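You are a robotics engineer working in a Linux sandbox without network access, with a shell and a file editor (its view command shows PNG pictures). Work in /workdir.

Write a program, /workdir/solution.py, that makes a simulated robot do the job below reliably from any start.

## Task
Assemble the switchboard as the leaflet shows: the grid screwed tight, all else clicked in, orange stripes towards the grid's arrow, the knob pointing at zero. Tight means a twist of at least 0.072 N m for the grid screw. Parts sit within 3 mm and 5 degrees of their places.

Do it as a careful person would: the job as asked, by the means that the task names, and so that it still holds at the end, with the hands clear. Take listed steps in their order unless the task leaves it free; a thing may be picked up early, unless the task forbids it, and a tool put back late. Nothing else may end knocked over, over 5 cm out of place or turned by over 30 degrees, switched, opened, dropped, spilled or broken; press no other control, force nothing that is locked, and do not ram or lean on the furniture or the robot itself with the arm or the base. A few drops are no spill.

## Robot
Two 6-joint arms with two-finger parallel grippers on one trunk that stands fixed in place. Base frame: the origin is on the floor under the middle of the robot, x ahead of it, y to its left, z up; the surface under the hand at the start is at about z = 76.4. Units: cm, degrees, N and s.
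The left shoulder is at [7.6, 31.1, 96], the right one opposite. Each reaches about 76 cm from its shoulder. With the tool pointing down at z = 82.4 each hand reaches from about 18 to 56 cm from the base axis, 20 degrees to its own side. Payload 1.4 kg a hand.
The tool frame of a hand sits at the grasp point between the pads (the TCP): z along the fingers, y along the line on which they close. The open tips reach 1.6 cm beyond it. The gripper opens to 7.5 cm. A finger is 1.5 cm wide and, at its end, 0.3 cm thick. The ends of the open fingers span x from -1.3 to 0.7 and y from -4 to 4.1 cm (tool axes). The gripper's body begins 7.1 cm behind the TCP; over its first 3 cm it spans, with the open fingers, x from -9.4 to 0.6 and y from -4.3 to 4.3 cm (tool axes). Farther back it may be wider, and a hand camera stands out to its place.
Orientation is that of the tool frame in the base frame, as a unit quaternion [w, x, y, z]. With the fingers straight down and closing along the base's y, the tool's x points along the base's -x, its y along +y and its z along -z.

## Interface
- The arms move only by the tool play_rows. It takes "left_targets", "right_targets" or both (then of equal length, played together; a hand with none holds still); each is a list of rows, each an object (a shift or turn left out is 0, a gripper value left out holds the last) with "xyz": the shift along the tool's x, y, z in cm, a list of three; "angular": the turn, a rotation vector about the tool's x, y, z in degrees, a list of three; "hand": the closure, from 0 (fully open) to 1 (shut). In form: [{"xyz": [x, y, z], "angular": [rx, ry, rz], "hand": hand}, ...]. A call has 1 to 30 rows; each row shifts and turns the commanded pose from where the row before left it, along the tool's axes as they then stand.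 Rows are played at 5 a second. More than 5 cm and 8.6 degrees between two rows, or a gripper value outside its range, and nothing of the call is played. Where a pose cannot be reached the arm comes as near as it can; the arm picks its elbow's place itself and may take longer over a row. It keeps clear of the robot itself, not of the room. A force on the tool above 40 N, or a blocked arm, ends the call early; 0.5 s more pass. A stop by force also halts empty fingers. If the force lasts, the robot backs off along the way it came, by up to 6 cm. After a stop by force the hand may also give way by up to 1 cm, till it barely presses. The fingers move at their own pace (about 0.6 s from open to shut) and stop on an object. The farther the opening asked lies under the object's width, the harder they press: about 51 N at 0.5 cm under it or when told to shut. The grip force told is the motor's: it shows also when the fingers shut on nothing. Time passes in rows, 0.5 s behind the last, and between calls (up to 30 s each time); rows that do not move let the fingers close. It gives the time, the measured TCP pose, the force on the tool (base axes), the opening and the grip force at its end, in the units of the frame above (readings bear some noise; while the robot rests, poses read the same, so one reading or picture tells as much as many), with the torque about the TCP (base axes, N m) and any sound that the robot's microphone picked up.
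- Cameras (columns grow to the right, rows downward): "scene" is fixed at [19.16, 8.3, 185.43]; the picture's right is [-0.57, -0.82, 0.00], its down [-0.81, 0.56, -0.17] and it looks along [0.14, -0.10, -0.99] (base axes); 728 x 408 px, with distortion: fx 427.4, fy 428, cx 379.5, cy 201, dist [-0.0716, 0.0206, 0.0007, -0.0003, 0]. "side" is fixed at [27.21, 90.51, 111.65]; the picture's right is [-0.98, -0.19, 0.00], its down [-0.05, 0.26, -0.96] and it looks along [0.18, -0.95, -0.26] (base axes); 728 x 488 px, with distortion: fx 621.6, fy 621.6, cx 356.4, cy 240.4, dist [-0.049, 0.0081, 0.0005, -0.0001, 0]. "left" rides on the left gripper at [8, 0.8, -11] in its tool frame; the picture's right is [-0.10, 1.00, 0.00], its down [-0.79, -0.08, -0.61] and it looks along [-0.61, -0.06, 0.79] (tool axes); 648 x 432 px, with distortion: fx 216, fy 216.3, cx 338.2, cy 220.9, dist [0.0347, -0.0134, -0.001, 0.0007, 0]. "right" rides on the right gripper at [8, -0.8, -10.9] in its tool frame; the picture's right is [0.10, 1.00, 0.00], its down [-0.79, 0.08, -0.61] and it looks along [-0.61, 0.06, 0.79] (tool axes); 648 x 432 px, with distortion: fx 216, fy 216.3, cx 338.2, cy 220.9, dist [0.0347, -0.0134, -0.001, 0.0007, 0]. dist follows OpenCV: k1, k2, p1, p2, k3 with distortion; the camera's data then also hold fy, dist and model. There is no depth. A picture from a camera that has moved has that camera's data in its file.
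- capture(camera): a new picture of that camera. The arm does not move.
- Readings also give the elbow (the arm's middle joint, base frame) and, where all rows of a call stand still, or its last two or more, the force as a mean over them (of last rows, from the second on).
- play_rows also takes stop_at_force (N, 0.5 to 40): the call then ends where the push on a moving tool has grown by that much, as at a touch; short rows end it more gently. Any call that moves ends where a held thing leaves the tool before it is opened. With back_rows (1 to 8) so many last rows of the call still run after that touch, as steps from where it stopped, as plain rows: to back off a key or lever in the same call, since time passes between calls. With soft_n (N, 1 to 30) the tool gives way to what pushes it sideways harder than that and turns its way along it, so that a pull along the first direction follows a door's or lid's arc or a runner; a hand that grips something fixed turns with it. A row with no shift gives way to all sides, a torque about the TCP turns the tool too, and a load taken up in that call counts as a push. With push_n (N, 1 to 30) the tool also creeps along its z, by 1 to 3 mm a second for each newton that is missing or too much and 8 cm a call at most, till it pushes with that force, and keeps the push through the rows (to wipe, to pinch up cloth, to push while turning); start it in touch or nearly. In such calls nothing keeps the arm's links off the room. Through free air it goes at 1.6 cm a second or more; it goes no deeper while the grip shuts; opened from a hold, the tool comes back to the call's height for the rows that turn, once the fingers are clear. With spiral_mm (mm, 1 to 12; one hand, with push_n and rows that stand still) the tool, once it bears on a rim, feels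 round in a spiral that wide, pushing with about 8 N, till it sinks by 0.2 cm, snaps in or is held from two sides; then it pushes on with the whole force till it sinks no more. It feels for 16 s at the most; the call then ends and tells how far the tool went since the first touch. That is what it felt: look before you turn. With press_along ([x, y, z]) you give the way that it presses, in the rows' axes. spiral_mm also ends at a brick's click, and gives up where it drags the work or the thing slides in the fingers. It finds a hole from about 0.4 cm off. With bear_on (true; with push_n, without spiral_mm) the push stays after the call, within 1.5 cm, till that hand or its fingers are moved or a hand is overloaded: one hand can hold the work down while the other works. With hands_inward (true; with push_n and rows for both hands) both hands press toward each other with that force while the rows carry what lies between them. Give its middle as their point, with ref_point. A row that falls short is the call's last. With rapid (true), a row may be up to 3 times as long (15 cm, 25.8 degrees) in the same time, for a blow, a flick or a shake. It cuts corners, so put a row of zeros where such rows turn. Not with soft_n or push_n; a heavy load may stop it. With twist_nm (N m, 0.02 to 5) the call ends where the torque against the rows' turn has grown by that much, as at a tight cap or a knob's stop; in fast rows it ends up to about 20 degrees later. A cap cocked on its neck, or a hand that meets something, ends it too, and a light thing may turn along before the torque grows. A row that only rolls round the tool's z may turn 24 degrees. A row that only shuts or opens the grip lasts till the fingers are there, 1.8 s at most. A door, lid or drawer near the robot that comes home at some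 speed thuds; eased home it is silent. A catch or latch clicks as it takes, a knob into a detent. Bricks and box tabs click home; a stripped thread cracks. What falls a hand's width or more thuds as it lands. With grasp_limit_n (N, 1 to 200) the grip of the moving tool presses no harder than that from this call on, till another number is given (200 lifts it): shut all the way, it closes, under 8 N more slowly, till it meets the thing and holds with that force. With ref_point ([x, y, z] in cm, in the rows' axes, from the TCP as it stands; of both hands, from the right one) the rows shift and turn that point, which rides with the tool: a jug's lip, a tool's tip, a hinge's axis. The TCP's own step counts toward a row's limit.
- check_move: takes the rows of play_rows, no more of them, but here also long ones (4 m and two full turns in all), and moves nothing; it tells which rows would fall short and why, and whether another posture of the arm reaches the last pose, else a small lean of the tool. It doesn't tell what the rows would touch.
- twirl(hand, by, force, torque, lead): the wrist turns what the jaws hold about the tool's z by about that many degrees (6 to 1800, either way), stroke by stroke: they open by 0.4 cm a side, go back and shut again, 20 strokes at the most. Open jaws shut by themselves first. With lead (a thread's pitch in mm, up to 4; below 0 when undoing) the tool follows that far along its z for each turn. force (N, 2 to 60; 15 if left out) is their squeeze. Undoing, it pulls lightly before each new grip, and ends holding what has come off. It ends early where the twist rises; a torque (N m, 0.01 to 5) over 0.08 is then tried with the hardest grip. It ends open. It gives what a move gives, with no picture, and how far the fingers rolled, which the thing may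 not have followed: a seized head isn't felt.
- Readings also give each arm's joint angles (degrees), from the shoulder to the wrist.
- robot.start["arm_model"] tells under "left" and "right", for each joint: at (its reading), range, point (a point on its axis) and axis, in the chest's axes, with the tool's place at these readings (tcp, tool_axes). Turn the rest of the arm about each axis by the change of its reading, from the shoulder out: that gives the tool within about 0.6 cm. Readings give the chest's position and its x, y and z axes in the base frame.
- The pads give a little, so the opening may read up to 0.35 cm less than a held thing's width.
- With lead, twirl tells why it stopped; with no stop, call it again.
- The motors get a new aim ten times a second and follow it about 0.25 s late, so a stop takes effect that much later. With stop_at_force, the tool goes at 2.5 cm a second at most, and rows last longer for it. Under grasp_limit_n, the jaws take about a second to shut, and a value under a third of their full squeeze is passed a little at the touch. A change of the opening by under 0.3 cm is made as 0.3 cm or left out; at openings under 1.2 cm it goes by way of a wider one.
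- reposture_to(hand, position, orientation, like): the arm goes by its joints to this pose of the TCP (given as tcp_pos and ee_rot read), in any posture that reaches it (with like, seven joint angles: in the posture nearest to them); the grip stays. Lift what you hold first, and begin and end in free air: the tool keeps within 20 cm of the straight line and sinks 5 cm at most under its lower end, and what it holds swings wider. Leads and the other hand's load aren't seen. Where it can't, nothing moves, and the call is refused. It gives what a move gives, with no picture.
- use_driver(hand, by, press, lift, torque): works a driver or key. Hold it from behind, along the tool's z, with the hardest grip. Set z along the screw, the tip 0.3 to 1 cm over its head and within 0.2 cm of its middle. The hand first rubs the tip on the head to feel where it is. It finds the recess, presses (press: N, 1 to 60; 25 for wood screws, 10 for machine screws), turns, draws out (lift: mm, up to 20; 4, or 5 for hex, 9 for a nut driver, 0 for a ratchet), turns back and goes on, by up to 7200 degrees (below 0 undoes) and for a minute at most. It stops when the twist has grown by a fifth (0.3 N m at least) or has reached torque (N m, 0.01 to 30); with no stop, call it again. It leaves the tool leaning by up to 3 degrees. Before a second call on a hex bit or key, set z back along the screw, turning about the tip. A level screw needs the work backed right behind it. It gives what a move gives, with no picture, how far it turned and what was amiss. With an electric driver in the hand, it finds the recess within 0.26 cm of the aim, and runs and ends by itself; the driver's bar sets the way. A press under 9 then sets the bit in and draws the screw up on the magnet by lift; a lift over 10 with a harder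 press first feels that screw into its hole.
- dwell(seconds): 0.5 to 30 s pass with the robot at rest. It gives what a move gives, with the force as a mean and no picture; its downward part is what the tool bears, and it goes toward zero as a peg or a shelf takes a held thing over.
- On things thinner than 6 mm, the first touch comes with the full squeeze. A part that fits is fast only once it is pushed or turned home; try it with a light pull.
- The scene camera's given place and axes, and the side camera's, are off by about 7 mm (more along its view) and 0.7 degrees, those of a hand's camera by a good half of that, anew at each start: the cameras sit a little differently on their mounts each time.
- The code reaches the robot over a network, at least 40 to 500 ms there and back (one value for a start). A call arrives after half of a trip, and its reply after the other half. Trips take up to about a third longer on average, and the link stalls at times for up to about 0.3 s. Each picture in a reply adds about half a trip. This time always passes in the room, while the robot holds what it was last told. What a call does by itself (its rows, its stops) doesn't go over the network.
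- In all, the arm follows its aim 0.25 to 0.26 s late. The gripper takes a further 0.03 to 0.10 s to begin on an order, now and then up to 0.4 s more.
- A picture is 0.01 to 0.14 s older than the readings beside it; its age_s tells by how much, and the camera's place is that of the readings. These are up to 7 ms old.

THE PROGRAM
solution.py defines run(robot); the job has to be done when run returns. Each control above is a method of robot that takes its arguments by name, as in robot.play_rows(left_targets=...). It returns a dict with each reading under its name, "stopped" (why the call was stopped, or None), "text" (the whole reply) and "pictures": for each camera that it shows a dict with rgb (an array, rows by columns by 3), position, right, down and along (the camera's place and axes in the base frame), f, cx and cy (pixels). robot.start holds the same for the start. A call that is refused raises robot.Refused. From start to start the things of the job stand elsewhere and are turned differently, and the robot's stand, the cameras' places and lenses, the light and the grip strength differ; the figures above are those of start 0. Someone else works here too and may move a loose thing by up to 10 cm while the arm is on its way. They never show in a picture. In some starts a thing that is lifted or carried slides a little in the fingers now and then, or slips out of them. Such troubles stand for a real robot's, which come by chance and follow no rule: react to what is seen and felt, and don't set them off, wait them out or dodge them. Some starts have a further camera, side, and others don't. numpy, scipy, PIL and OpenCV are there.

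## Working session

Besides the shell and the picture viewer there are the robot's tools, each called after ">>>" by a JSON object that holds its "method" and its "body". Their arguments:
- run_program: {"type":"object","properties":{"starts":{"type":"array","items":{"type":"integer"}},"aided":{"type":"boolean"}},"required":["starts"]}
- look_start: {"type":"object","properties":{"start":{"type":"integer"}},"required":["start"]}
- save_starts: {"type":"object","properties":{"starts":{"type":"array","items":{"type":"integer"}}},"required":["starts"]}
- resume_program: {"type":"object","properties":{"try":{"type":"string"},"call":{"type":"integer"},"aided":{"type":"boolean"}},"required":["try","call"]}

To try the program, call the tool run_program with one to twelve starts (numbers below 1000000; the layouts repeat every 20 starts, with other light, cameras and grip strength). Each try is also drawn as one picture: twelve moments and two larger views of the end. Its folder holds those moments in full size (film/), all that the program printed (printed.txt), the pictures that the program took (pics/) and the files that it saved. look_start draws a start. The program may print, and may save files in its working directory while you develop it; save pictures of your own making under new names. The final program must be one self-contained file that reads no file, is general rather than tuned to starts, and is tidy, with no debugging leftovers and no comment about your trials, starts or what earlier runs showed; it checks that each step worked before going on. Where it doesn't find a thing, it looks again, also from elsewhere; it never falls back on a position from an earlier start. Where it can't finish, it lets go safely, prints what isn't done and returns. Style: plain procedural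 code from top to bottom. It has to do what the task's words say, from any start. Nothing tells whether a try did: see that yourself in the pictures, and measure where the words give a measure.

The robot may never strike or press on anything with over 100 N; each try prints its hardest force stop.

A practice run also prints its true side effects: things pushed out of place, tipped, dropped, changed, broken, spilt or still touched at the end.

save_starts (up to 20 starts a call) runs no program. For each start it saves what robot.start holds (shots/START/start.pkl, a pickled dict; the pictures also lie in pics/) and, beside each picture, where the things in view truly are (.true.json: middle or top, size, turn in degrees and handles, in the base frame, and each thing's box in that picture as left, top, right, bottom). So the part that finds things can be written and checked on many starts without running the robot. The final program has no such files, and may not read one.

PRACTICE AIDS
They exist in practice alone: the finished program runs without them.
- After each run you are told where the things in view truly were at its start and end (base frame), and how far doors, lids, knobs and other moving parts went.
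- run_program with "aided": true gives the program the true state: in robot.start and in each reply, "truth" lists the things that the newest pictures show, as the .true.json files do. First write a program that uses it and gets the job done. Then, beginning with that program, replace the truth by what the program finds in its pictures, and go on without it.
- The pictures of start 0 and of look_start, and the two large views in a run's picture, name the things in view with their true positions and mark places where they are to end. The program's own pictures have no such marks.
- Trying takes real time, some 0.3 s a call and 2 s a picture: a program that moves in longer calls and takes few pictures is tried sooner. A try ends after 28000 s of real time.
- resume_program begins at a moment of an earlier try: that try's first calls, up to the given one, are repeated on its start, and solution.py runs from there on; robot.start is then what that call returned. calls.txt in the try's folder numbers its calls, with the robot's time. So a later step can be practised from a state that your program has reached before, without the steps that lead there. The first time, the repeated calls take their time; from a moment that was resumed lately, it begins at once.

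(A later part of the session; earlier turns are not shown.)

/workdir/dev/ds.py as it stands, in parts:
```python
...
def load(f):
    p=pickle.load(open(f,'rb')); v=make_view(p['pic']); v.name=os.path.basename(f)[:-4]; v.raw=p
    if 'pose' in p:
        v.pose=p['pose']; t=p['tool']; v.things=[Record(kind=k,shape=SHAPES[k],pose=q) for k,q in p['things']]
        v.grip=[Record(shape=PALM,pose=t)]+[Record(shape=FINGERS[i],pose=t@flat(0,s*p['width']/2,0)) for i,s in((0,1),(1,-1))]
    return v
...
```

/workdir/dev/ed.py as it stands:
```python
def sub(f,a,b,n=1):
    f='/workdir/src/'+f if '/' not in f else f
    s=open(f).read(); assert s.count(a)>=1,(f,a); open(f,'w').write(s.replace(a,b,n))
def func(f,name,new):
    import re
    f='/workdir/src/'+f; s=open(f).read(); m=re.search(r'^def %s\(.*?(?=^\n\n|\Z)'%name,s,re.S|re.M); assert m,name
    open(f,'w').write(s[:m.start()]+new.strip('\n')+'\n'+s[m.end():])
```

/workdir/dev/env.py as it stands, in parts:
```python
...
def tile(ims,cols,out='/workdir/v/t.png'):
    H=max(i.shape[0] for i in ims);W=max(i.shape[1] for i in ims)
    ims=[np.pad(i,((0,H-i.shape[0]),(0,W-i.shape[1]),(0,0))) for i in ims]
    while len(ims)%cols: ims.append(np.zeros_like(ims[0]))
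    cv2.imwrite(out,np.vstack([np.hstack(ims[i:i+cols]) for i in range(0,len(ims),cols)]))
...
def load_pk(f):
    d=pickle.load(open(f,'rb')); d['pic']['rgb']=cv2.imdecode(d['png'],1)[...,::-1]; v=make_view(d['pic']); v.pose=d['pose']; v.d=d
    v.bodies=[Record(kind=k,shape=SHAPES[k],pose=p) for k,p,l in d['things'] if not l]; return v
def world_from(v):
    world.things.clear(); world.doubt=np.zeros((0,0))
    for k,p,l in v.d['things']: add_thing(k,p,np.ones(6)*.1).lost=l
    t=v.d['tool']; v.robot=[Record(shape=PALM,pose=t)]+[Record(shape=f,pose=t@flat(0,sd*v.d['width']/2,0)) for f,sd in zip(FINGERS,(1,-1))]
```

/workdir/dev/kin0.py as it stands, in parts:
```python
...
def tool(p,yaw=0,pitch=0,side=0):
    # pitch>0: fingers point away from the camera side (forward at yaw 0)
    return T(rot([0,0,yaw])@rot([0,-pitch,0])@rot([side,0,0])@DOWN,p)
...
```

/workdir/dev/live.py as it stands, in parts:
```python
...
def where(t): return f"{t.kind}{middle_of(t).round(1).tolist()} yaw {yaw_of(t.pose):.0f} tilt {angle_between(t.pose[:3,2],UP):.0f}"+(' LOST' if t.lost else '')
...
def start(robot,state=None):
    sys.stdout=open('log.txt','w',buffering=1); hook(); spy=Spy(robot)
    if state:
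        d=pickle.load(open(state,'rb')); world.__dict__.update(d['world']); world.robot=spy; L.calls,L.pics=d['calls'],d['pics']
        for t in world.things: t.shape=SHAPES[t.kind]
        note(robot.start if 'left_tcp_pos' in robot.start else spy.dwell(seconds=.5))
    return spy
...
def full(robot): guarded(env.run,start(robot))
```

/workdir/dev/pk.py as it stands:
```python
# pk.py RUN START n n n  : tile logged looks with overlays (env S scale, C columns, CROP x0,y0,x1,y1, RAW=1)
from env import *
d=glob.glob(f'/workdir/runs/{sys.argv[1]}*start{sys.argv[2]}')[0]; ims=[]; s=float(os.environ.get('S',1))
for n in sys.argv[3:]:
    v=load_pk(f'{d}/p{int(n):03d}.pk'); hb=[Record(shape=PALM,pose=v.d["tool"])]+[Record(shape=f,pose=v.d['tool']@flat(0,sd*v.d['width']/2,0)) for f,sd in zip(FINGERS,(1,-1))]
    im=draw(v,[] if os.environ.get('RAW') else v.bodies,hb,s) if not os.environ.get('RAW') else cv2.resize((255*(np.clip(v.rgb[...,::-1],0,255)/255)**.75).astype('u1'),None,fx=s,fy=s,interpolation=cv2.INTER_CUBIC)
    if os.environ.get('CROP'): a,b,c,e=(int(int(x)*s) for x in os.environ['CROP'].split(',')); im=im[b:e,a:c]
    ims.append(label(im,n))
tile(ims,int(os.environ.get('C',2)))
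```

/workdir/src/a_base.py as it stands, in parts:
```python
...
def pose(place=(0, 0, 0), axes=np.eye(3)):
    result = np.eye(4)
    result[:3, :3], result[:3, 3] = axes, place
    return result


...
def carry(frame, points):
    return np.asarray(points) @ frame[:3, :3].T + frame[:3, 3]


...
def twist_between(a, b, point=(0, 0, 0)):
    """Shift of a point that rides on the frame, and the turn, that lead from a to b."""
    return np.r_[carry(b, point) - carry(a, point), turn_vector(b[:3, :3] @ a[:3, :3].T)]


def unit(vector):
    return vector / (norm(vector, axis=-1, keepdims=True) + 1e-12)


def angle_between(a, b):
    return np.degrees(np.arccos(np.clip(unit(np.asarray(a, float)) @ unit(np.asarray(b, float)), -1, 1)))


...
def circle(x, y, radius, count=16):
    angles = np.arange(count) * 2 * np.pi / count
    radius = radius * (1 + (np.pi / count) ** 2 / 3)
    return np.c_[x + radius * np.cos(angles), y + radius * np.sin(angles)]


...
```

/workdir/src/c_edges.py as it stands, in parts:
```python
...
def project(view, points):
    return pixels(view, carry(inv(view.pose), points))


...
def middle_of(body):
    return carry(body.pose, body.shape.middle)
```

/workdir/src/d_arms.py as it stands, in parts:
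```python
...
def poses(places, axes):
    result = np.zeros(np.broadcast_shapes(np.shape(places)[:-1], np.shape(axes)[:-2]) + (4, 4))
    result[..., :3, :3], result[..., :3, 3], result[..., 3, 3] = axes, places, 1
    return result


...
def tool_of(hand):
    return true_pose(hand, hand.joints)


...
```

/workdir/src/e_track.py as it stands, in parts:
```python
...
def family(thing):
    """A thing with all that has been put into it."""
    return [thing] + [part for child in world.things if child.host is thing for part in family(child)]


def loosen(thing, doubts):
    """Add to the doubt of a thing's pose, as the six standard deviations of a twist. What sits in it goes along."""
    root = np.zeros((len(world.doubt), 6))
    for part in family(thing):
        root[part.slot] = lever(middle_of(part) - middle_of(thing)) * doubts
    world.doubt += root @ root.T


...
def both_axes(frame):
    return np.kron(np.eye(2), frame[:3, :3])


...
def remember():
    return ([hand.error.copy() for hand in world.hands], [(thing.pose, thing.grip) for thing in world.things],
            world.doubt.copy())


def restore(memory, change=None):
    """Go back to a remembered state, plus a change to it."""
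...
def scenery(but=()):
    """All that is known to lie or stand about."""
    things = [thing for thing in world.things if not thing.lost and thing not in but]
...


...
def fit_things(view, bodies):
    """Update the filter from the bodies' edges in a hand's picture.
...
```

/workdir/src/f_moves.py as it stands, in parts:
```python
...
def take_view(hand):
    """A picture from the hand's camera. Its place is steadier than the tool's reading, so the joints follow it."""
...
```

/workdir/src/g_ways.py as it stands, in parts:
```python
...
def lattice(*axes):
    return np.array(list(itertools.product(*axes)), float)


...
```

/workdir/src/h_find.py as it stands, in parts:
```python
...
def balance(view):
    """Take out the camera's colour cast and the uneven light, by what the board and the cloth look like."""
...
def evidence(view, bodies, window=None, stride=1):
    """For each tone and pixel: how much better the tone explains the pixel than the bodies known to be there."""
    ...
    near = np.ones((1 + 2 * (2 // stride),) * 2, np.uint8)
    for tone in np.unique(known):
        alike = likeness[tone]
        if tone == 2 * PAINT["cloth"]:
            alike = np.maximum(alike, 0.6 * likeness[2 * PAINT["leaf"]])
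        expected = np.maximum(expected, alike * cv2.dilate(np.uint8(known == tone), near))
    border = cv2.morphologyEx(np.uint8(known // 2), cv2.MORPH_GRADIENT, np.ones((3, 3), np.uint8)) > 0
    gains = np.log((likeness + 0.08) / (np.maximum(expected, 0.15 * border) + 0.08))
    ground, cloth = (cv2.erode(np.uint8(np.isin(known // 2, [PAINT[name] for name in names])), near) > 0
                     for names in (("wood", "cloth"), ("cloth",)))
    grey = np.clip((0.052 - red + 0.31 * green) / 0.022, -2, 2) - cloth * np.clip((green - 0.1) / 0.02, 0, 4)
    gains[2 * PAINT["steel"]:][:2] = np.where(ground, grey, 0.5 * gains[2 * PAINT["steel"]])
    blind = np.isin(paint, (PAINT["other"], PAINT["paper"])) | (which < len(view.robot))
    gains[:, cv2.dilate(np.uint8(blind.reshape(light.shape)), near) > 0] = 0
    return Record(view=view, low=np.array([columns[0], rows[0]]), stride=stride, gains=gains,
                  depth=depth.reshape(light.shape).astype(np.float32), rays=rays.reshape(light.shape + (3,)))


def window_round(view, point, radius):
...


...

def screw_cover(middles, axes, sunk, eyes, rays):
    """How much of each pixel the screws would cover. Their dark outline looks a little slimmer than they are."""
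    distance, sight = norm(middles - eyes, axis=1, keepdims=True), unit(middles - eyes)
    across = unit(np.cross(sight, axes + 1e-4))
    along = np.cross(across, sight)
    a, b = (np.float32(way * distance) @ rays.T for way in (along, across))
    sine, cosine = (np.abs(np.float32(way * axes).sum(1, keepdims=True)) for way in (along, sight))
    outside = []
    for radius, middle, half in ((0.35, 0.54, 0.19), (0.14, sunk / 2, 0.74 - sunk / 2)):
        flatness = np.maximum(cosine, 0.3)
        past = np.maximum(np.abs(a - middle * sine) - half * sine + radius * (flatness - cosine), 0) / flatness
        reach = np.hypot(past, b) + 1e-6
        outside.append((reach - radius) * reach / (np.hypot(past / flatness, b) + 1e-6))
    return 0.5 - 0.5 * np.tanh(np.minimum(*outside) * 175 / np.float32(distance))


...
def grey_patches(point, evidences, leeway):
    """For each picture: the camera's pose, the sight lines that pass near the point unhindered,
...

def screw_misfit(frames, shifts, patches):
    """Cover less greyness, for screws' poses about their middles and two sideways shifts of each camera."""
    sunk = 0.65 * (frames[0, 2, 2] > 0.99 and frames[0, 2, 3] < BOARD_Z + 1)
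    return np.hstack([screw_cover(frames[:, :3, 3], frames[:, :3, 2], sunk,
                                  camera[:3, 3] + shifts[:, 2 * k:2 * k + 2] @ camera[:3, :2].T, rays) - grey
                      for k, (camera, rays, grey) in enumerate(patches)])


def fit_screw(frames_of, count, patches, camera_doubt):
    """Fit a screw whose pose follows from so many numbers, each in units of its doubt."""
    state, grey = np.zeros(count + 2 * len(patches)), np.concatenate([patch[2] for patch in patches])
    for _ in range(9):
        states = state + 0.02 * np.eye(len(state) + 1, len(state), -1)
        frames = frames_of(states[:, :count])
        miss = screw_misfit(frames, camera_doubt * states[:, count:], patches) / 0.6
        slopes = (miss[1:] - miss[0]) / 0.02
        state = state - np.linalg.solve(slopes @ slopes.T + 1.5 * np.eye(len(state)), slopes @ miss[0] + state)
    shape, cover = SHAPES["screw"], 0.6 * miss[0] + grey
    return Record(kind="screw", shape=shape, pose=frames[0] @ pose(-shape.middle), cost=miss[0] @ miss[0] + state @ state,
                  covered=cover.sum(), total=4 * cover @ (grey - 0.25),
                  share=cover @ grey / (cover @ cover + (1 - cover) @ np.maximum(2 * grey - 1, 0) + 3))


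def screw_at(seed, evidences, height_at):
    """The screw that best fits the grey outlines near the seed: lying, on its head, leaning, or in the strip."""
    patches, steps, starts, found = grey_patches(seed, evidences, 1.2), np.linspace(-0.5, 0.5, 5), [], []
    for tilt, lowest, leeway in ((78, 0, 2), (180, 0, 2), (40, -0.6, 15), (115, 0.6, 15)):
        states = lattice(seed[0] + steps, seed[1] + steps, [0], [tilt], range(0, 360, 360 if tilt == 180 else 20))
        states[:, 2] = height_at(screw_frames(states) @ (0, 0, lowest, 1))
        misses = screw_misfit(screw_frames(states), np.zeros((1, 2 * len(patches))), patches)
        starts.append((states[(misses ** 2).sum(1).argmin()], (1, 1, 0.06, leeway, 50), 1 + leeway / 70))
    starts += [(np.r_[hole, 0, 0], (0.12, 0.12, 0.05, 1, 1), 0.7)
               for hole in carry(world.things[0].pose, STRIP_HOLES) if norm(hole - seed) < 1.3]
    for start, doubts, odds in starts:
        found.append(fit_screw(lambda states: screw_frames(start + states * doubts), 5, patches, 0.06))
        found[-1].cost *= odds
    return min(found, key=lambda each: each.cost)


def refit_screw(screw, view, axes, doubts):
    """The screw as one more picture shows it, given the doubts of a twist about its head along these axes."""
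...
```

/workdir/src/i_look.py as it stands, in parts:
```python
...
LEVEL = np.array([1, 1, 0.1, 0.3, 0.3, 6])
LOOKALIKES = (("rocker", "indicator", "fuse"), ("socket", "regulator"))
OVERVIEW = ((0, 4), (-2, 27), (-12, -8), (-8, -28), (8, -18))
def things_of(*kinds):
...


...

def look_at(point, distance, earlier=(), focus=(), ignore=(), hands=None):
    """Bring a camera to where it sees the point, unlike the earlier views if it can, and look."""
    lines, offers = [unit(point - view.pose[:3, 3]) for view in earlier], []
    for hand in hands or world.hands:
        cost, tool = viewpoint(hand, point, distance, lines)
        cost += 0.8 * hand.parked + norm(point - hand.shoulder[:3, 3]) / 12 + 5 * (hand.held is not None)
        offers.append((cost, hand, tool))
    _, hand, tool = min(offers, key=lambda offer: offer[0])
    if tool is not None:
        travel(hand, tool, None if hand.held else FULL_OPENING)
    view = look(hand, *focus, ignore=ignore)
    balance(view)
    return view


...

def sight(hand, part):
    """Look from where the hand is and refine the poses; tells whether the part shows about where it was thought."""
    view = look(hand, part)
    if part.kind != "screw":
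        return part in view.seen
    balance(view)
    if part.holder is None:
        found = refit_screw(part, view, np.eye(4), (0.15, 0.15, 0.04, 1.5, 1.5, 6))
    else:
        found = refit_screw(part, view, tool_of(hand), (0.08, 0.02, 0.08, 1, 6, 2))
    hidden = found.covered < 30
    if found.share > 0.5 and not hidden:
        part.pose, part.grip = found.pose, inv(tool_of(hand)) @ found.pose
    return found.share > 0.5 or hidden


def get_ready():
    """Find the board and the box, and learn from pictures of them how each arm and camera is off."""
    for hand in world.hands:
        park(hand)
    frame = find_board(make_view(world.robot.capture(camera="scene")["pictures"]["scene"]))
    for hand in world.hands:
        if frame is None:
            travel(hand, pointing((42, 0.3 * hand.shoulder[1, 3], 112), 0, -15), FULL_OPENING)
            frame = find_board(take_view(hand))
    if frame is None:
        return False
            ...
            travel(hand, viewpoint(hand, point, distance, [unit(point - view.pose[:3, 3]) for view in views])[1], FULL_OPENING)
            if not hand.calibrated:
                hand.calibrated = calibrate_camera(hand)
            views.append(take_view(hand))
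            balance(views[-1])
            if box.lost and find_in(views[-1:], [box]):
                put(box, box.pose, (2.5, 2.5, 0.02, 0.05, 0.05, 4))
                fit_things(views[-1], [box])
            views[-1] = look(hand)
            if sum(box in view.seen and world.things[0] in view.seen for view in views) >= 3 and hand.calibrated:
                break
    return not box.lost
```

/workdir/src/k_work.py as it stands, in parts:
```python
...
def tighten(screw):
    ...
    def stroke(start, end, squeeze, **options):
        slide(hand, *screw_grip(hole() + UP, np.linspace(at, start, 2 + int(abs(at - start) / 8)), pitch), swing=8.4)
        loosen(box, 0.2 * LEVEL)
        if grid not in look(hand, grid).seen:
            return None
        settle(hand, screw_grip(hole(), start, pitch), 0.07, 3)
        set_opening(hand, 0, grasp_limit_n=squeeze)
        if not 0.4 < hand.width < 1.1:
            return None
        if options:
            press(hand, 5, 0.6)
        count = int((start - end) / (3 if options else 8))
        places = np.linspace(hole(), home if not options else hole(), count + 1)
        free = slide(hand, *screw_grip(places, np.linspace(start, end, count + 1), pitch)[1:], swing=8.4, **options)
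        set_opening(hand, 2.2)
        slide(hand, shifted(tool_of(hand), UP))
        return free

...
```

View /workdir/v/t.png

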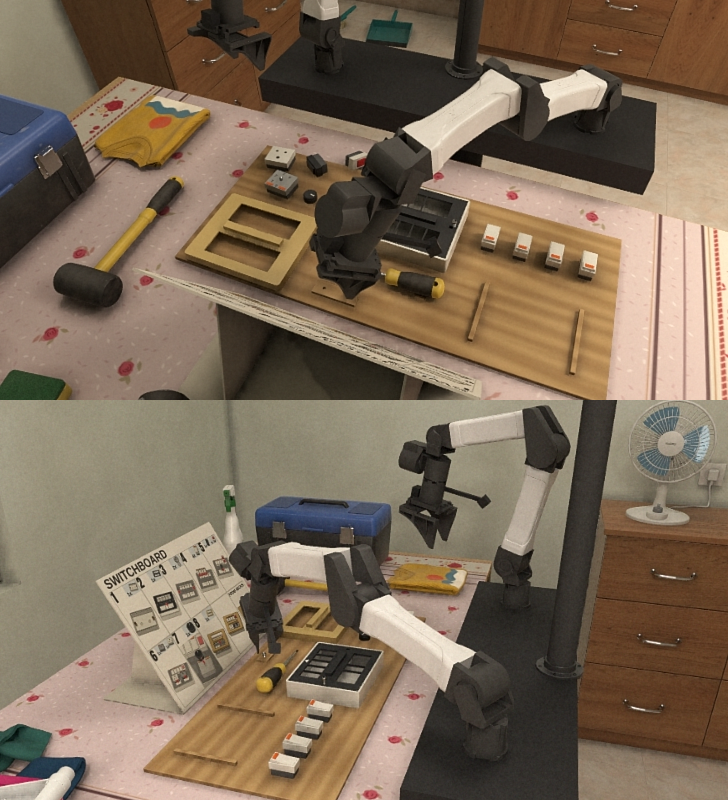

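```bash
cd /workdir && cat > solution.py <<'E'
import numpy as np, cv2
def run(robot):
    r=robot.start; print(r['text'][:900].replace('\n',' | '))
    for c in ('scene','side'):
        cv2.imwrite(f'x{c}.png',np.asarray(robot.capture(camera=c)['pictures'][c]['rgb'])[...,::-1])
E
```

```text
(no output)
```

>>> {"method": "resume_program", "body": {"try": "019_start3", "call": 170}}

```text
start 3: the program ran to its end; ended at 300 s after 2 calls; force stops 0; side effects: none; picture: runs/021_start3/film.png
truly, at the start (base frame, cm): surface box middle [39.5, 2.0, 79.1], turned -90.0 degrees; module grid middle [53.0, 26.5, 78.8], turned -90.0 degrees; grid screw middle [58.5, -2.8, 78.1], turned -90.0 degrees; grid screw middle [62.7, -11.0, 77.2], turned -62.0 degrees; rocker switch module middle [38.0, 17.0, 79.0], turned -90.0 degrees; rocker switch module middle [38.0, 22.8, 79.0], turned -90.0 degrees; rocker switch module middle [38.0, 28.6, 79.0], turned -90.0 degrees; rocker switch module middle [38.0, 34.4, 79.0], turned -90.0 degrees; red indicator module middle [26.5, -14.4, 78.2], turned 180.0 degrees; black fuse module middle [31.3, -21.6, 78.5], turned 144.0 degrees; three-pin module middle [32.6, -29.6, 78.7], turned -84.0 degrees; fan regulator module middle [39.5, -25.4, 79.1], turned -95.0 degrees; regulator knob middle [39.8, -18.9, 78.1], turned -14.0 degrees; face plate middle [53.5, -23.5, 78.7], turned -90.0 degrees; switchboard kit board middle [45.0, 2.0, 77.2], turned -90.0 degrees; cross screwdriver middle [52.5, 1.9, 78.8], turned -90.0 degrees
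truly, at the end (base frame, cm): surface box middle [39.7, 2.6, 79.1], turned -90.0 degrees; module grid middle [39.8, 2.6, 81.1], turned -90.0 degrees; grid screw middle [58.4, -1.7, 78.1], turned -94.0 degrees; grid screw middle [39.5, 10.9, 81.7], turned 122.0 degrees; rocker switch module middle [38.0, 17.5, 79.0], turned -89.0 degrees; rocker switch module middle [37.9, 23.4, 79.0], turned -89.0 degrees; rocker switch module middle [37.9, 29.2, 79.0], turned -90.0 degrees; rocker switch module middle [37.8, 35.0, 79.0], turned -89.0 degrees; red indicator module middle [26.5, -14.1, 78.2], turned -179.0 degrees; black fuse module middle [31.4, -21.2, 78.5], turned 144.0 degrees; three-pin module middle [32.7, -29.0, 78.7], turned -84.0 degrees; fan regulator module middle [39.6, -24.8, 79.1], turned -94.0 degrees; regulator knob middle [39.8, -18.4, 78.1], turned -14.0 degrees; face plate middle [53.5, -23.0, 78.7], turned -90.0 degrees; cross screwdriver middle [52.4, 2.7, 78.8], turned -88.0 degrees; switchboard kit board middle [44.9, 2.9, 77.2], turned -90.0 degrees
time: 298.5 | left_tcp_pos: [57.51, -1.62, 82.39] | left_ee_rot: [0.236, 0.484, 0.828, -0.155] | left_ft_force: [-10.0, 7.1, 18.4] | left_torque: [0.19, -0.12, 0.08] | left_width: 2.41 | left_grip_force: 0.1 | left_joint angles: [28.5, 76.4, 0.0, 20.3, 55.4, 71.9, -27.6] | left_elbow: [30.3, 16.79, 102.2] | right_tcp_pos: [26.34, -37.3, 98.06] | right_ee_rot: [0.083, 0.111, 0.99, -0.025] | right_ft_force: [-0.5, 0.3, 0.0] | right_torque: [0.01, 0.03, -0.04] | right_width: 7.47 | right_grip_force: 0.1 | right_joint angles: [-18.0, -11.9, 0.0, 114.2, 67.8, 90.9, -5.3] | right_elbow: [2.71, -28.91, 121.8] | left joints allow a turn about the tool's z of: [90.0, 0.0] | chest position: [-0.04, 0.0, 96.0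] | chest axes: [[1.0, 0.0, 0.0004], [0.0, 1.0, 0.0], [-0.0004, 0.0, 1.0]]
```

```bash
cd /workdir/dev && python - <<'E'
from env import *
a,b=[cv2.imread(f'/workdir/runs/021_start3/x{c}.png') for c in ('scene','side')]
tile([cv2.resize(x,None,fx=2.2,fy=2.2,interpolation=cv2.INTER_CUBIC) for x in (a[130:360,240:480],b[110:340,170:410])],2)
E
```

```text
(no output)
```

View /workdir/v/t.png

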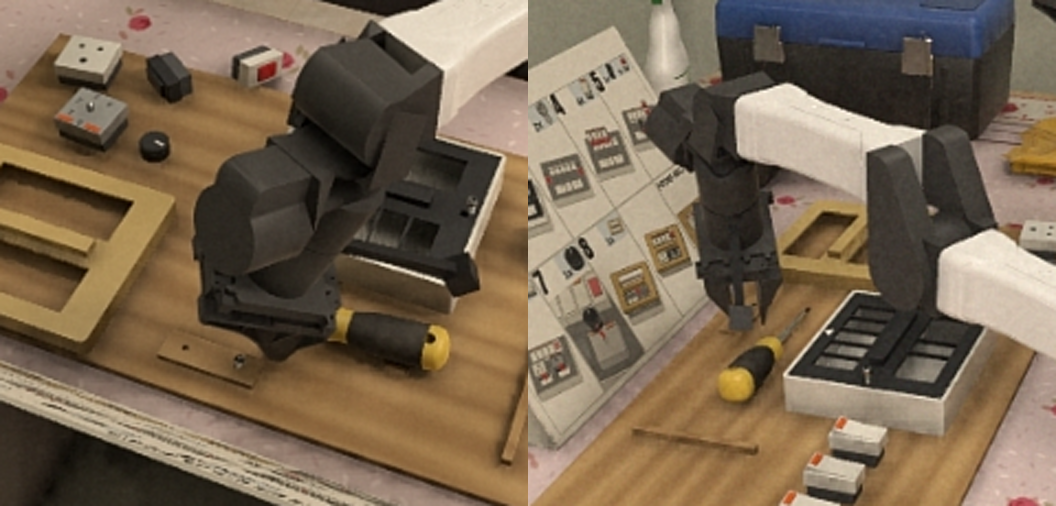

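```bash
cd /workdir && python -c "
import pickle;s=pickle.load(open('shots/3/start.pkl','rb'));m=s['arm_model']['left'];print(m['range'],m['at']);print(m['point'])"; sed -n 1,75p src/d_arms.py
```

```text
[[-148.0, 173.0], [-88.0, 118.0], [0.0, 0.0], [2.0, 175.0], [-88.0, 88.0], [2.0, 178.0], [-118.0, 118.0]] [39.92, 8.86, 0.0, 86.71, 84.29, 89.76, 39.79]
[[6.0, 30.0, -4.09], [7.53, 28.71, 0.0], [7.53, 28.71, 0.0], [10.65, 26.11, 26.09], [29.8, 10.09, 29.68], [32.85, 7.54, 22.29], [29.81, 10.06, 18.75]]


# ---------------------------------------------------------------- the arms' geometry
# Joints: swivel, shoulder, elbow, wrist pitch, wrist lean and roll, all in degrees.

SHOULDER_OUT, UPPER_ARM, FOREARM, ELBOW_KINK, WRIST = 2.0, 26.4, 25.24, 13.75, 7.39
WRIST_TO_TCP = np.array([4.4, 0.0, 16.64])
JOINT_LIMITS = np.array([[-148, -88, 2, -88, -88, -118], [173, 118, 175, 88, 88, 118]], float)
DOWN = np.diag([-1.0, 1.0, -1.0])

# What the motors cannot tell: joint offsets, the arm's footing, sag, a rest that changes as the arm moves,
# and how the camera sits on the hand.
ERROR_MEAN = np.r_[0, 0.7, 0.6, 0, 0, 0, 0, 0, 0.2, 0, -1.0, 0, 0.25, -0.1, 0.05, 0.7, -0.6, np.zeros(12)]
ERROR_DOUBT = np.r_[0.7, 0.5, 0.6, 2.2, 1.8, 3.0, 0.9, 0.6, 0.3, 0.25, 0.3, 0.4, 0.3, 0.3, 0.3, 0.3, 0.4,
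                    0.06, 0.07, 0.04, 0.13, 0.13, 0.13, np.zeros(6)]
REST, MOUNT = slice(17, 23), slice(23, 29)


def turns(axis, angles):
    """Rotation matrices about one of the three axes."""
    angles = np.radians(angles)
    result = np.zeros(np.shape(angles) + (3, 3))
    a, b = (axis + 1) % 3, (axis + 2) % 3
    result[..., axis, axis] = 1
    result[..., a, a] = result[..., b, b] = np.cos(angles)
    result[..., b, a], result[..., a, b] = np.sin(angles), -np.sin(angles)
    return result


def poses(places, axes):
    result = np.zeros(np.broadcast_shapes(np.shape(places)[:-1], np.shape(axes)[:-2]) + (4, 4))
    result[..., :3, :3], result[..., :3, 3], result[..., 3, 3] = axes, places, 1
    return result


def pointing(place, yaw=0.0, pitch=0.0, lean=0.0):
    """A tool pose with the fingers down, its camera behind them as seen along yaw, tipped forward by pitch."""
    return poses(place, turns(2, yaw) @ turns(1, -np.asarray(pitch)) @ turns(0, lean) @ DOWN)


def link_angles(joints):
    return np.cumsum(joints[..., 1:4], -1) - (0, ELBOW_KINK, 0)


def arm_links(joints):
    """The elbow and the two wrist joints, from the shoulder."""
    angles, lengths = np.radians(link_angles(joints)), (UPPER_ARM, FOREARM, WRIST)
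    out, up = SHOULDER_OUT + np.cumsum(np.sin(angles) * lengths, -1), np.cumsum(np.cos(angles) * lengths, -1)
    swivel = np.radians(joints[..., :1])
    return np.stack([out * np.cos(swivel), out * np.sin(swivel), up], -1)


def arm_pose(joints):
    axes = (turns(2, joints[..., 0]) @ turns(1, link_angles(joints)[..., 2]) @ turns(0, joints[..., 4])
            @ turns(2, joints[..., 5]))
    return poses(arm_links(joints)[..., 2, :] + axes @ WRIST_TO_TCP, axes)


def arm_joints(tools):
    """The joints for tool poses given from the shoulder; where the arm is too short, the elbow reads below 14."""
    wrist = tools[..., :3, 3] - tools[..., :3, :3] @ WRIST_TO_TCP
    swivel = np.degrees(np.arctan2(wrist[..., 1], wrist[..., 0]))
    axes = turns(2, -swivel) @ tools[..., :3, :3]
    slope = np.arctan2(axes[..., 0, 2], axes[..., 2, 2]) % (2 * np.pi)
    out = norm(wrist[..., :2], axis=-1) - SHOULDER_OUT - WRIST * np.sin(slope)
    up = wrist[..., 2] - WRIST * np.cos(slope)
    bend = np.arccos(np.clip((out ** 2 + up ** 2 - UPPER_ARM ** 2 - FOREARM ** 2) / (2 * UPPER_ARM * FOREARM), -1, 1))
    shoulder = np.degrees(np.arctan2(out, up) - np.arctan2(FOREARM * np.sin(bend), UPPER_ARM + FOREARM * np.cos(bend)))
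    elbow = np.degrees(bend) + ELBOW_KINK
    return np.stack([swivel, shoulder, elbow, np.degrees(slope) - shoulder - elbow,
                     -np.degrees(np.arcsin(np.clip(axes[..., 1, 2], -1, 1))),
                     np.degrees(np.arctan2(axes[..., 1, 0], axes[..., 1, 1]))], -1)


def joint_room(joints):
```

```bash
cd /workdir && sed -n 75,110p src/d_arms.py; cat > dev/t31.py <<'E'
from env import *
import collections
E
grep -h -o -E "[a-z]{3}:[0-9]+/[01]\.[0-9]" runs/017_start3/log.txt | wc -l; ./fn edge_points edge_responses
```

```text
def joint_room(joints):
    """Degrees left to the nearest joint limit, or to the stretched elbow."""
    room = np.minimum(joints - JOINT_LIMITS[0], JOINT_LIMITS[1] - joints).min(-1)
    return np.minimum(room, (joints[..., 2] - ELBOW_KINK - 14) / 2)


def joint_errors(error, joints):
    upper, fore, wrist = np.moveaxis(np.sin(np.radians(link_angles(joints))), -1, 0)
    a, b, c, d, e = error[12:17]
    sag = [0 * upper, a * (upper - 0.7) + b * (fore - 0.9), c * (fore - 0.9), d * wrist,
           e * np.sin(np.radians(joints[..., 4])), 0 * upper]
    return error[:6] + np.stack(sag, -1)


def true_pose(hand, joints, error=None):
    """Where the tool truly is when the motors read these joints."""
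    error = hand.error if error is None else error
    tool = nudged(hand.shoulder, error[6:12]) @ arm_pose(joints + joint_errors(error, joints))
    return poses(tool[..., :3, 3] + error[17:20], turn(error[20:23]) @ tool[..., :3, :3])


def joints_for(hand, tools):
    """What the motors have to read for the tool to be truly at these poses."""
    error, tools = hand.error, np.asarray(tools)
    tools = poses(tools[..., :3, 3] - error[17:20], turn(-error[20:23]) @ tools[..., :3, :3])
    wanted = arm_joints(inv(nudged(hand.shoulder, error[6:12])) @ tools)
    joints = wanted - joint_errors(error, wanted - joint_errors(error, wanted - error[:6]))
    return np.where(wanted[..., 2:3] < ELBOW_KINK + 1, wanted, joints)


def tool_of(hand):
    return true_pose(hand, hand.joints)


def mount_of(hand):
    return nudged(hand.mount, hand.error[MOUNT])
56
def edge_points(view, bodies, others, spacing):
    """Points along those edges of the bodies that should show, with the colour step expected across each."""
    eye, found = view.pose[:3, 3], []
    for index, body in enumerate(bodies):
        shape, to_camera = body.shape, inv(view.pose) @ body.pose
        facing = np.einsum("eij,ej->ei", shape.beside, carry(inv(body.pose), eye) - shape.edges[:, 0]) > 0
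        crease = (shape.beside[:, 0] * shape.beside[:, 1]).sum(1) < 0.75
        edges = shape.edges[(facing[:, 0] != facing[:, 1]) | (facing.all(1) & crease)]
        ends = carry(to_camera, edges)
        shown = in_picture(view, ends).any(1) & (ends[..., 2] > 2).all(1)
        if not shown.any():
            continue
        edges, ends = edges[shown], ends[shown]
        length = norm(np.diff(pixels(view, ends), axis=1)[:, 0], axis=1) + 1e-6
        total = np.cumsum(length)
        step = min(spacing, max(1.5, total[-1] / 150))
        stops = np.arange(step / 2, total[-1], step)
        at = np.searchsorted(total, stops)
        way = edges[at, 1] - edges[at, 0]
        found.append(np.c_[np.full(len(at), index), edges[at, 1] - way * ((total[at] - stops) / length[at])[:, None],
                           unit(way)])
    found = np.vstack(found + [np.zeros((0, 7))])
    marks = Record(body=found[:, 0].astype(int), point=found[:, 1:4], way=found[:, 4:])
    local, _, across = place_marks(view, bodies, marks)
    offsets = np.array([-2.2, -0.5, 0.5, 2.2])[:, None, None] * np.c_[across / view.focal, np.zeros(len(local))]
    rays = (local / local[:, 2:] + offsets).reshape(-1, 3) @ view.pose[:3, :3].T
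    depth, which, paint, normal = cast(bodies + others, eye, rays)
    depth, which, paint = depth.reshape(4, -1), which.reshape(4, -1), paint.reshape(4, -1)
    colour = COLOURS[paint] + np.log(np.interp(normal[:, 2], (-1, 0, 1), (0.35, 0.62, 1))).reshape(4, -1, 1)
    steps = stress_hue(np.diff(colour, axis=0))
    steps[:, (paint[1:3] == PAINT["steel"]).all(0)] = 0
    size = norm(steps, axis=2)
    slack = 0.1 + local[:, 2] * 3 / view.focal[0]
    own = ((which[1:3] == marks.body) & (np.abs(depth[1:3] - local[:, 2]) < slack)).any(0)
    good = (own & (depth[1:3].min(0) > local[:, 2] - slack) & in_picture(view, local) & (size[1] > 0.22)
            & (np.maximum(size[0], size[2]) < 0.7 * size[1]) & (paint != PAINT["other"]).all(0))
    shiny = (paint[1:3] == PAINT["steel"]).any(0) & np.isin(paint[1:3], (PAINT["wood"], PAINT["cloth"])).any(0)
    steps[1, shiny] -= steps[1, shiny].mean(1, keepdims=True)
    return Record(body=marks.body[good], point=marks.point[good], way=marks.way[good], step=steps[1][good])

def edge_responses(view, spots, across, step, reach):
    """How well each place within reach across each edge shows the expected step, and the peaks' exact places."""
    along = np.c_[across[:, 1], -across[:, 0]]
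    line = spots[:, None] + np.arange(-reach - 2, reach + 3)[:, None] * across[:, None]
    profile = (sum(sample(view.rgb, line + k * along[:, None]) for k in (-1.2, 0, 1.2)) / 3 + 10) ** GAMMA
    change = profile[:, 2:] - profile[:, :-2]
    weight = stress_hue(unit(step))[:, None] / ((profile[:, 3:-1] + profile[:, 1:-3]) * GAMMA / 2)
    before, here, after = ((change[:, k:k + 2 * reach + 1] * weight).sum(2) for k in range(3))
    peak = (here >= before) & (here > after)
    exact = np.arange(-reach, reach + 1) + np.where(peak, (after - before) / (2 * (2 * here - before - after) + 1e-9), 0)
    strength = np.clip(here / (0.3 * np.minimum(norm(step, axis=1), 1.0)[:, None] + 0.04), 0, 1.5)
    return strength, peak, exact
```

```bash
cd /workdir/dev && S=4 CROP=295,165,375,245 C=4 RAW=1 python pk.py 019 3 49 50 51 55 69 70 71 74 && cp ../v/t.png ../v/a.png && S=4 CROP=295,165,375,245 C=4 python pk.py 019 3 50 55 70 74 && python - <<'E'
from env import *
cv2.imwrite('/workdir/v/t.png',np.vstack([cv2.imread('/workdir/v/a.png'),cv2.imread('/workdir/v/t.png')]))
E
```

```text
(no output)
```

View /workdir/v/t.png

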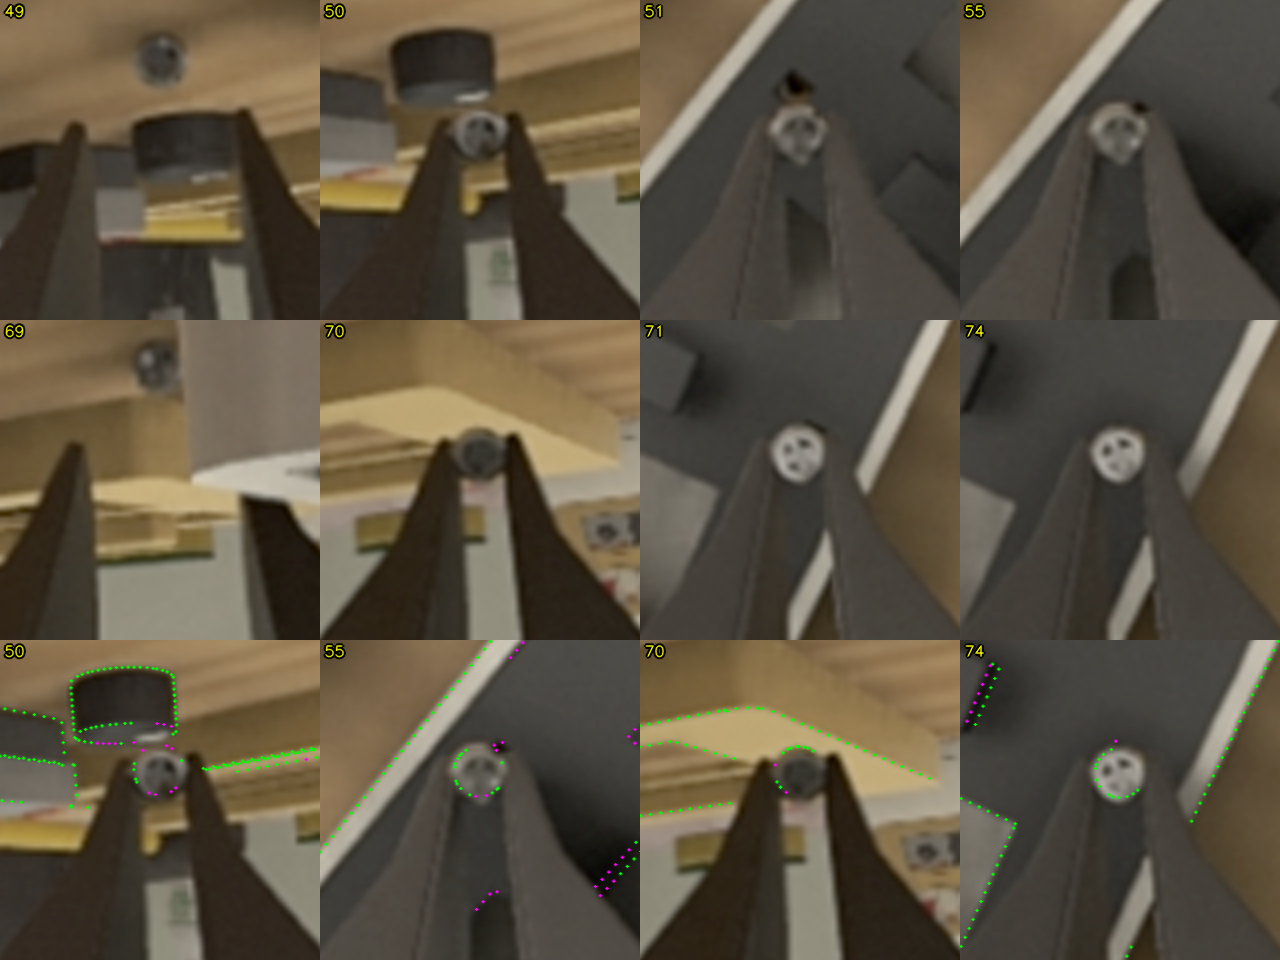

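```bash
cd /workdir/dev && python - <<'E'
from ed import *
func('i_look.py','look','''
def found_share(view, group):
    """Fit a group of things to the picture: for each the count of edge points and the share of them that was found."""
    return dict(zip(group, zip(*fit_things(view, group)))) if group else {}


def overall(shares):
    count, share = np.reshape(list(shares), (-1, 2)).T
    return count.sum(), count @ share / max(count.sum(), 1)


def fit_afresh(view, group):
    """Fit a group that shows poorly, once as it is and once as if it had slid, and keep the better, or neither."""
    memory, outcomes = remember(), []
    for slack in (0, 0.35, 1):
        restore(memory)
        loosen(group[0], slack * (0.8 * LEVEL if group[0].holder is None else SLIP))
        shares = found_share(view, group)
        outcomes.append((overall(shares.values())[1] - 0.12 * np.sqrt(slack), shares, remember()))
        if outcomes[-1][0] > 0.66:
            break
    score, shares, state = max(outcomes, key=lambda outcome: outcome[0])
    restore(state if score > 0.38 else memory)
    return shares if score > 0.38 else {thing: (count, 0) for thing, (count, _) in shares.items()}


def refine(view, ignore=()):
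    """Refine all poses by a picture. view.seen and view.missed list what showed as it should, and what did not."""
    things = [thing for thing in scenery(ignore)[:-3]
              if thing.holder in (None, view.hand) and thing.kind not in ("driver", "screw")]
    groups = [[thing for thing in family(root) if thing in things] for root in things if root.host is None]
    for root, *_ in groups:
        loosen(root, 0.015 * LEVEL if root.holder is None else 0.06 * SLIP)
    memory, view.shares = remember(), found_share(view, things)
    counts = [overall(view.shares[thing] for thing in group) for group in groups]
    poor = [(count, group) for group, (count, share) in zip(groups, counts)
            if count >= 8 and share < (0.45 if group[0].kind in ("board", "plate") and group[0].holder is None else 0.56)]
    if poor:
        restore(memory)
        view.shares.update(found_share(view, [thing for thing in things if not any(thing in group for _, group in poor)]))
    for count, group in sorted(poor, key=lambda each: -each[0]):
        if count >= 45 or group[0].holder is not None:
            view.shares.update(fit_afresh(view, group))
    view.seen = [thing for thing, (count, share) in view.shares.items() if count >= 8 and share > 0.38]
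    view.missed = [thing for thing, (count, share) in view.shares.items() if count >= 30 and share <= 0.38]


def look(hand, ignore=()):
    view = take_view(hand)
    refine(view, ignore)
    return view
''')
sub('i_look.py','LOOKALIKES = ','SLIP = np.array([0.8, 0.04, 0.5, 1.5, 7, 1.5])\nLOOKALIKES = ')
sub('i_look.py','earlier=(), focus=(), ignore=(), hands=None):','earlier=(), ignore=()):')
sub('i_look.py','in hands or world.hands','in world.hands')
sub('i_look.py','look(hand, *focus, ignore=ignore)','look(hand, ignore)')
func('i_look.py','sight','''
def sight(hand, part):
    """Look from where the hand is and refine the poses; tells whether the part shows about where it was thought."""
    world.view = view = look(hand)
    if part.kind != "screw":
        return part in view.seen
    balance(view)
    if part.holder is None:
        found = refit_screw(part, view, np.eye(4), (0.09, 0.09, 0.07, 1, 1, 4))
    else:
        found = refit_screw(part, view, tool_of(hand), (0.06, 0.02, 0.06, 0.5, 3, 0.5))
    hidden = found.covered < 30
    if found.share > 0.5 and not hidden:
        part.pose, part.grip = found.pose, inv(tool_of(hand)) @ found.pose
    return found.share > 0.5 or hidden
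''')
sub('k_work.py','look(hand, grid)','look(hand)',9)
E
cat > t32.py <<'E'
from env import *
ims=[]
for n in (51,53,55,71,74):
    v=load_pk(f'/workdir/runs/019_start3/p{n:03d}.pk'); world_from(v); tool=v.d['tool']; s=min(things_of('screw'),key=lambda t:norm(middle_of(t)-tool[:3,3])); balance(v)
    w=window_round(v,middle_of(s),1.6); e=evidence(v,scenery([s]),w); g=e.gains[2*PAINT['steel']]; a,b=e.low
    im=np.clip(v.rgb[b:b+g.shape[0],a:a+g.shape[1],::-1],0,255).astype('u1'); gi=np.clip(128+60*g,0,255).astype('u1')[...,None].repeat(3,2); gi[g==0]=(200,0,0)
    ims+=[cv2.resize(x,(200,200),interpolation=cv2.INTER_NEAREST) for x in (im,gi)]
    f=refit_screw(s,v,tool,(0.06,0.02,0.06,.5,3,.5)); print(n,round(f.share,2),round(f.covered),(both_axes(tool).T@twist_between(s.pose,f.pose,(0,0,1.4))).round(2))
tile(ims[::2]+ims[1::2],5)
E
python t32.py
```

```text
51 0.53 67 [ 0.01 -0.   -0.    0.    0.72  0.  ]
53 0.44 66 [-0.01 -0.   -0.01  0.    0.36  0.  ]
55 0.46 68 [ 0.08 -0.01  0.03  0.01  1.56  0.  ]
71 0.48 64 [ 0.03 -0.    0.01  0.01  1.57  0.  ]
74 0.42 63 [0.02 0.   0.01 0.   1.1  0.  ]
```

View /workdir/v/t.png

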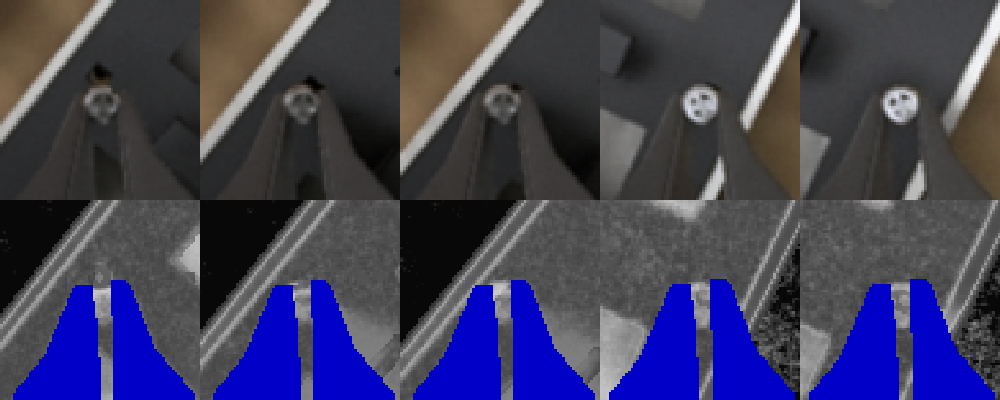

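```bash
cd /workdir/dev && python - <<'E'
from ed import *
sub('h_find.py','''    ground, cloth = (cv2.erode(np.uint8(np.isin(known // 2, [PAINT[name] for name in names])), near) > 0
                     for names in (("wood", "cloth"), ("cloth",)))
''','''    ground, cloth, dark = (cv2.erode(np.uint8(np.isin(known // 2, [PAINT[name] for name in names])), near) > 0
                           for names in (("wood", "cloth", "gold"), ("cloth",), ("black", "brass", "hole")))
''')
sub('h_find.py','''    gains[2 * PAINT["steel"]:][:2] = np.where(ground, grey, 0.5 * gains[2 * PAINT["steel"]])
''','''    spot = cv2.morphologyEx(cv2.morphologyEx(light, cv2.MORPH_CLOSE, near), cv2.MORPH_TOPHAT, np.ones((21, 21), np.uint8))
    shine = np.clip(np.minimum((spot - 0.27) / 0.08, grey + 1.5), -2, 2)
    gains[2 * PAINT["steel"]:][:2] = np.select([ground, dark], [grey, shine], 0.5 * gains[2 * PAINT["steel"]])
''')
E
python t32.py
```

```text
51 0.74 72 [-0.05 -0.   -0.05 -0.06  7.47 -0.02]
53 0.69 67 [-0.03 -0.01 -0.04  0.    2.81  0.  ]
55 0.67 72 [-0.03 -0.01 -0.04  0.05  6.85  0.02]
71 0.7 65 [ 0.01 -0.01 -0.03  0.01  4.85  0.01]
74 0.69 65 [-0.01 -0.01 -0.03  0.01  4.54  0.01]
```

View /workdir/v/t.png

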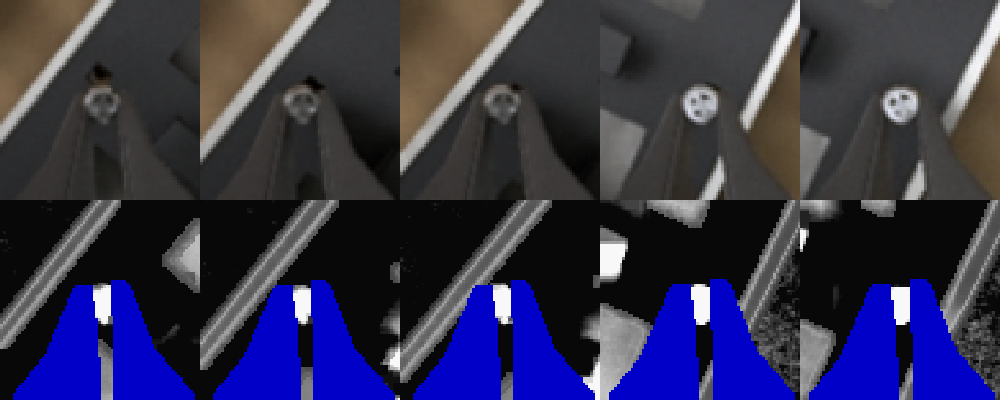

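```bash
cd /workdir/dev && python - <<'E'
from ed import *
sub('h_find.py','def screw_cover(middles, axes, sunk, eyes, rays):','def screw_cover(middles, axes, sunk, eyes, rays, fat):')
sub('h_find.py','''Their dark outline looks a little slimmer than they are."""''','''Against wood they look slimmer than against black."""''')
sub('h_find.py','np.tanh(np.minimum(*outside) * 175','np.tanh((np.minimum(*outside) - fat) * 175')
sub('h_find.py','def screw_misfit(frames, shifts, patches):','def screw_misfit(frames, shifts, patches, fat=0.0):')
sub('h_find.py','camera[:3, :2].T, rays) - grey','camera[:3, :2].T, rays, fat) - grey')
sub('h_find.py','def fit_screw(frames_of, count, patches, camera_doubt):','def fit_screw(frames_of, start, patches, camera_doubt, fat=0.0):')
sub('h_find.py','''so many numbers, each in units of its doubt."""
    state, grey = np.zeros(count + 2 * len(patches)), np.concatenate([patch[2] for patch in patches])''','''a few numbers, each in units of its doubt."""
    count, grey = len(start), np.concatenate([patch[2] for patch in patches])
    state = np.r_[start, np.zeros(2 * len(patches))]''')
sub('h_find.py','states[:, count:], patches) / 0.6','states[:, count:], patches, fat) / 0.6')
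sub('h_find.py','doubts), 5, patches, 0.06))','doubts), np.zeros(5), patches, 0.06))')
func('h_find.py','refit_screw','''
def refit_screw(screw, view):
    """The screw as one more picture shows it. In the fingers it may have slid and tipped."""
    head, middle = carry(screw.pose, (0, 0, 1.4)), middle_of(screw)
    patches = grey_patches(middle, [evidence(view, scenery([screw]), window_round(view, middle, 2.4))], 0.55)
    held = screw.holder is not None
    axes = both_axes(tool_of(screw.holder)) * (0.1, 0.02, 0.1, 0.5, 6, 0.5) if held else np.diag((0.09, 0.09, 0.07, 1, 1, 4))

    def frames_of(states):
        twists = states @ axes.T
        spins = Rotation.from_rotvec(np.radians(twists[:, 3:])).as_matrix()
        return poses(head + twists[:, :3] + spins @ (middle - head), spins @ screw.pose[:3, :3])

    starts = lattice((0, -3, 3), [0], [0], [0], (0, -2, 2), [0])[:9 if held else 1]
    return min((fit_screw(frames_of, start, patches, 0.015, 0.075 * held) for start in starts), key=lambda each: each.cost)
''')
sub('i_look.py','''    if part.holder is None:
        found = refit_screw(part, view, np.eye(4), (0.09, 0.09, 0.07, 1, 1, 4))
    else:
        found = refit_screw(part, view, tool_of(hand), (0.06, 0.02, 0.06, 0.5, 3, 0.5))
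''','''    found = refit_screw(part, view)
''')
sub('/workdir/dev/t32.py','f=refit_screw(s,v,tool,(0.06,0.02,0.06,.5,3,.5));','s.holder=1; tool_of=globals()["tool_of"]; sys.modules["env"].tool_of=lambda h:tool; f=refit_screw(s,v);')
E
python t32.py
```

```text
51 0.8 87 [-0.06 -0.   -0.06 -0.02  6.18 -0.01]
53 0.74 81 [-0.05 -0.   -0.05  0.    1.86  0.  ]
55 0.73 85 [-0.03 -0.01 -0.06  0.06  4.77  0.02]
71 0.83 82 [-0.01 -0.01 -0.06  0.02  7.81  0.01]
74 0.79 80 [-0.03 -0.01 -0.06  0.01  6.13  0.  ]
```

```bash
cd /workdir/dev && cat > t32.py <<'E'
from env import *
ims=[]
for n in (51,53,55,71,74):
    v=load_pk(f'/workdir/runs/019_start3/p{n:03d}.pk'); world_from(v); tool=v.d['tool']; s=min(things_of('screw'),key=lambda t:norm(middle_of(t)-tool[:3,3])); balance(v)
    w=window_round(v,middle_of(s),1.0); e=evidence(v,scenery([s]),window_round(v,middle_of(s),2.4)); 
    s.holder=1; sys.modules["env"].tool_of=lambda h:tool; f=refit_screw(s,v)
    a,b=np.rint(w[0]).astype(int); K=7; g=e.gains[2*PAINT['steel']][b-e.low[1]:,a-e.low[0]:][:34,:34]
    im=np.clip(1.6*v.rgb[b:b+34,a:a+34,::-1],0,255).astype('u1'); gi=np.clip(128+60*g,0,255).astype('u1')[...,None].repeat(3,2); gi[g==0]=(200,0,0)
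    for x in (im,gi):
        x=cv2.resize(x,None,fx=K,fy=K,interpolation=cv2.INTER_NEAREST)
        for fr,c in ((s.pose,(0,0,255)),(f.pose,(0,200,0))):
            for z,r in((0,.17),(1.5,.42)):
                cv2.polylines(x,[((project(v,carry(fr,np.c_[circle(0,0,r,20),np.full(20,z)]))-(a,b)+.5)*K).astype('i4')],True,c,1)
        ims.append(x)
    print(n,(inv(tool)@s.pose)[:3,2].round(2),(tool[:3,:3].T@unit(v.pose[:3,3]-middle_of(s))).round(2),[t['tilt'] for t in v.d['truth'] if t['name']=='grid screw'],round(angle_between(s.pose[:3,2],UP)),round(angle_between(f.pose[:3,2],UP)))
tile(ims[::2]+ims[1::2],5)
E
python t32.py
```

```text
51 [ 0.4  -0.   -0.92] [ 0.51  0.07 -0.86] [16, 13] 0 6
53 [ 0.4  -0.   -0.92] [ 0.51  0.07 -0.86] [16, 12] 1 1
55 [ 0.4  -0.   -0.92] [ 0.51  0.07 -0.86] [16, 12] 0 5
71 [ 0.47  0.   -0.88] [ 0.52  0.07 -0.85] [7, 0] 0 8
74 [ 0.47  0.   -0.88] [ 0.52  0.07 -0.85] [6, 0] 0 6
```

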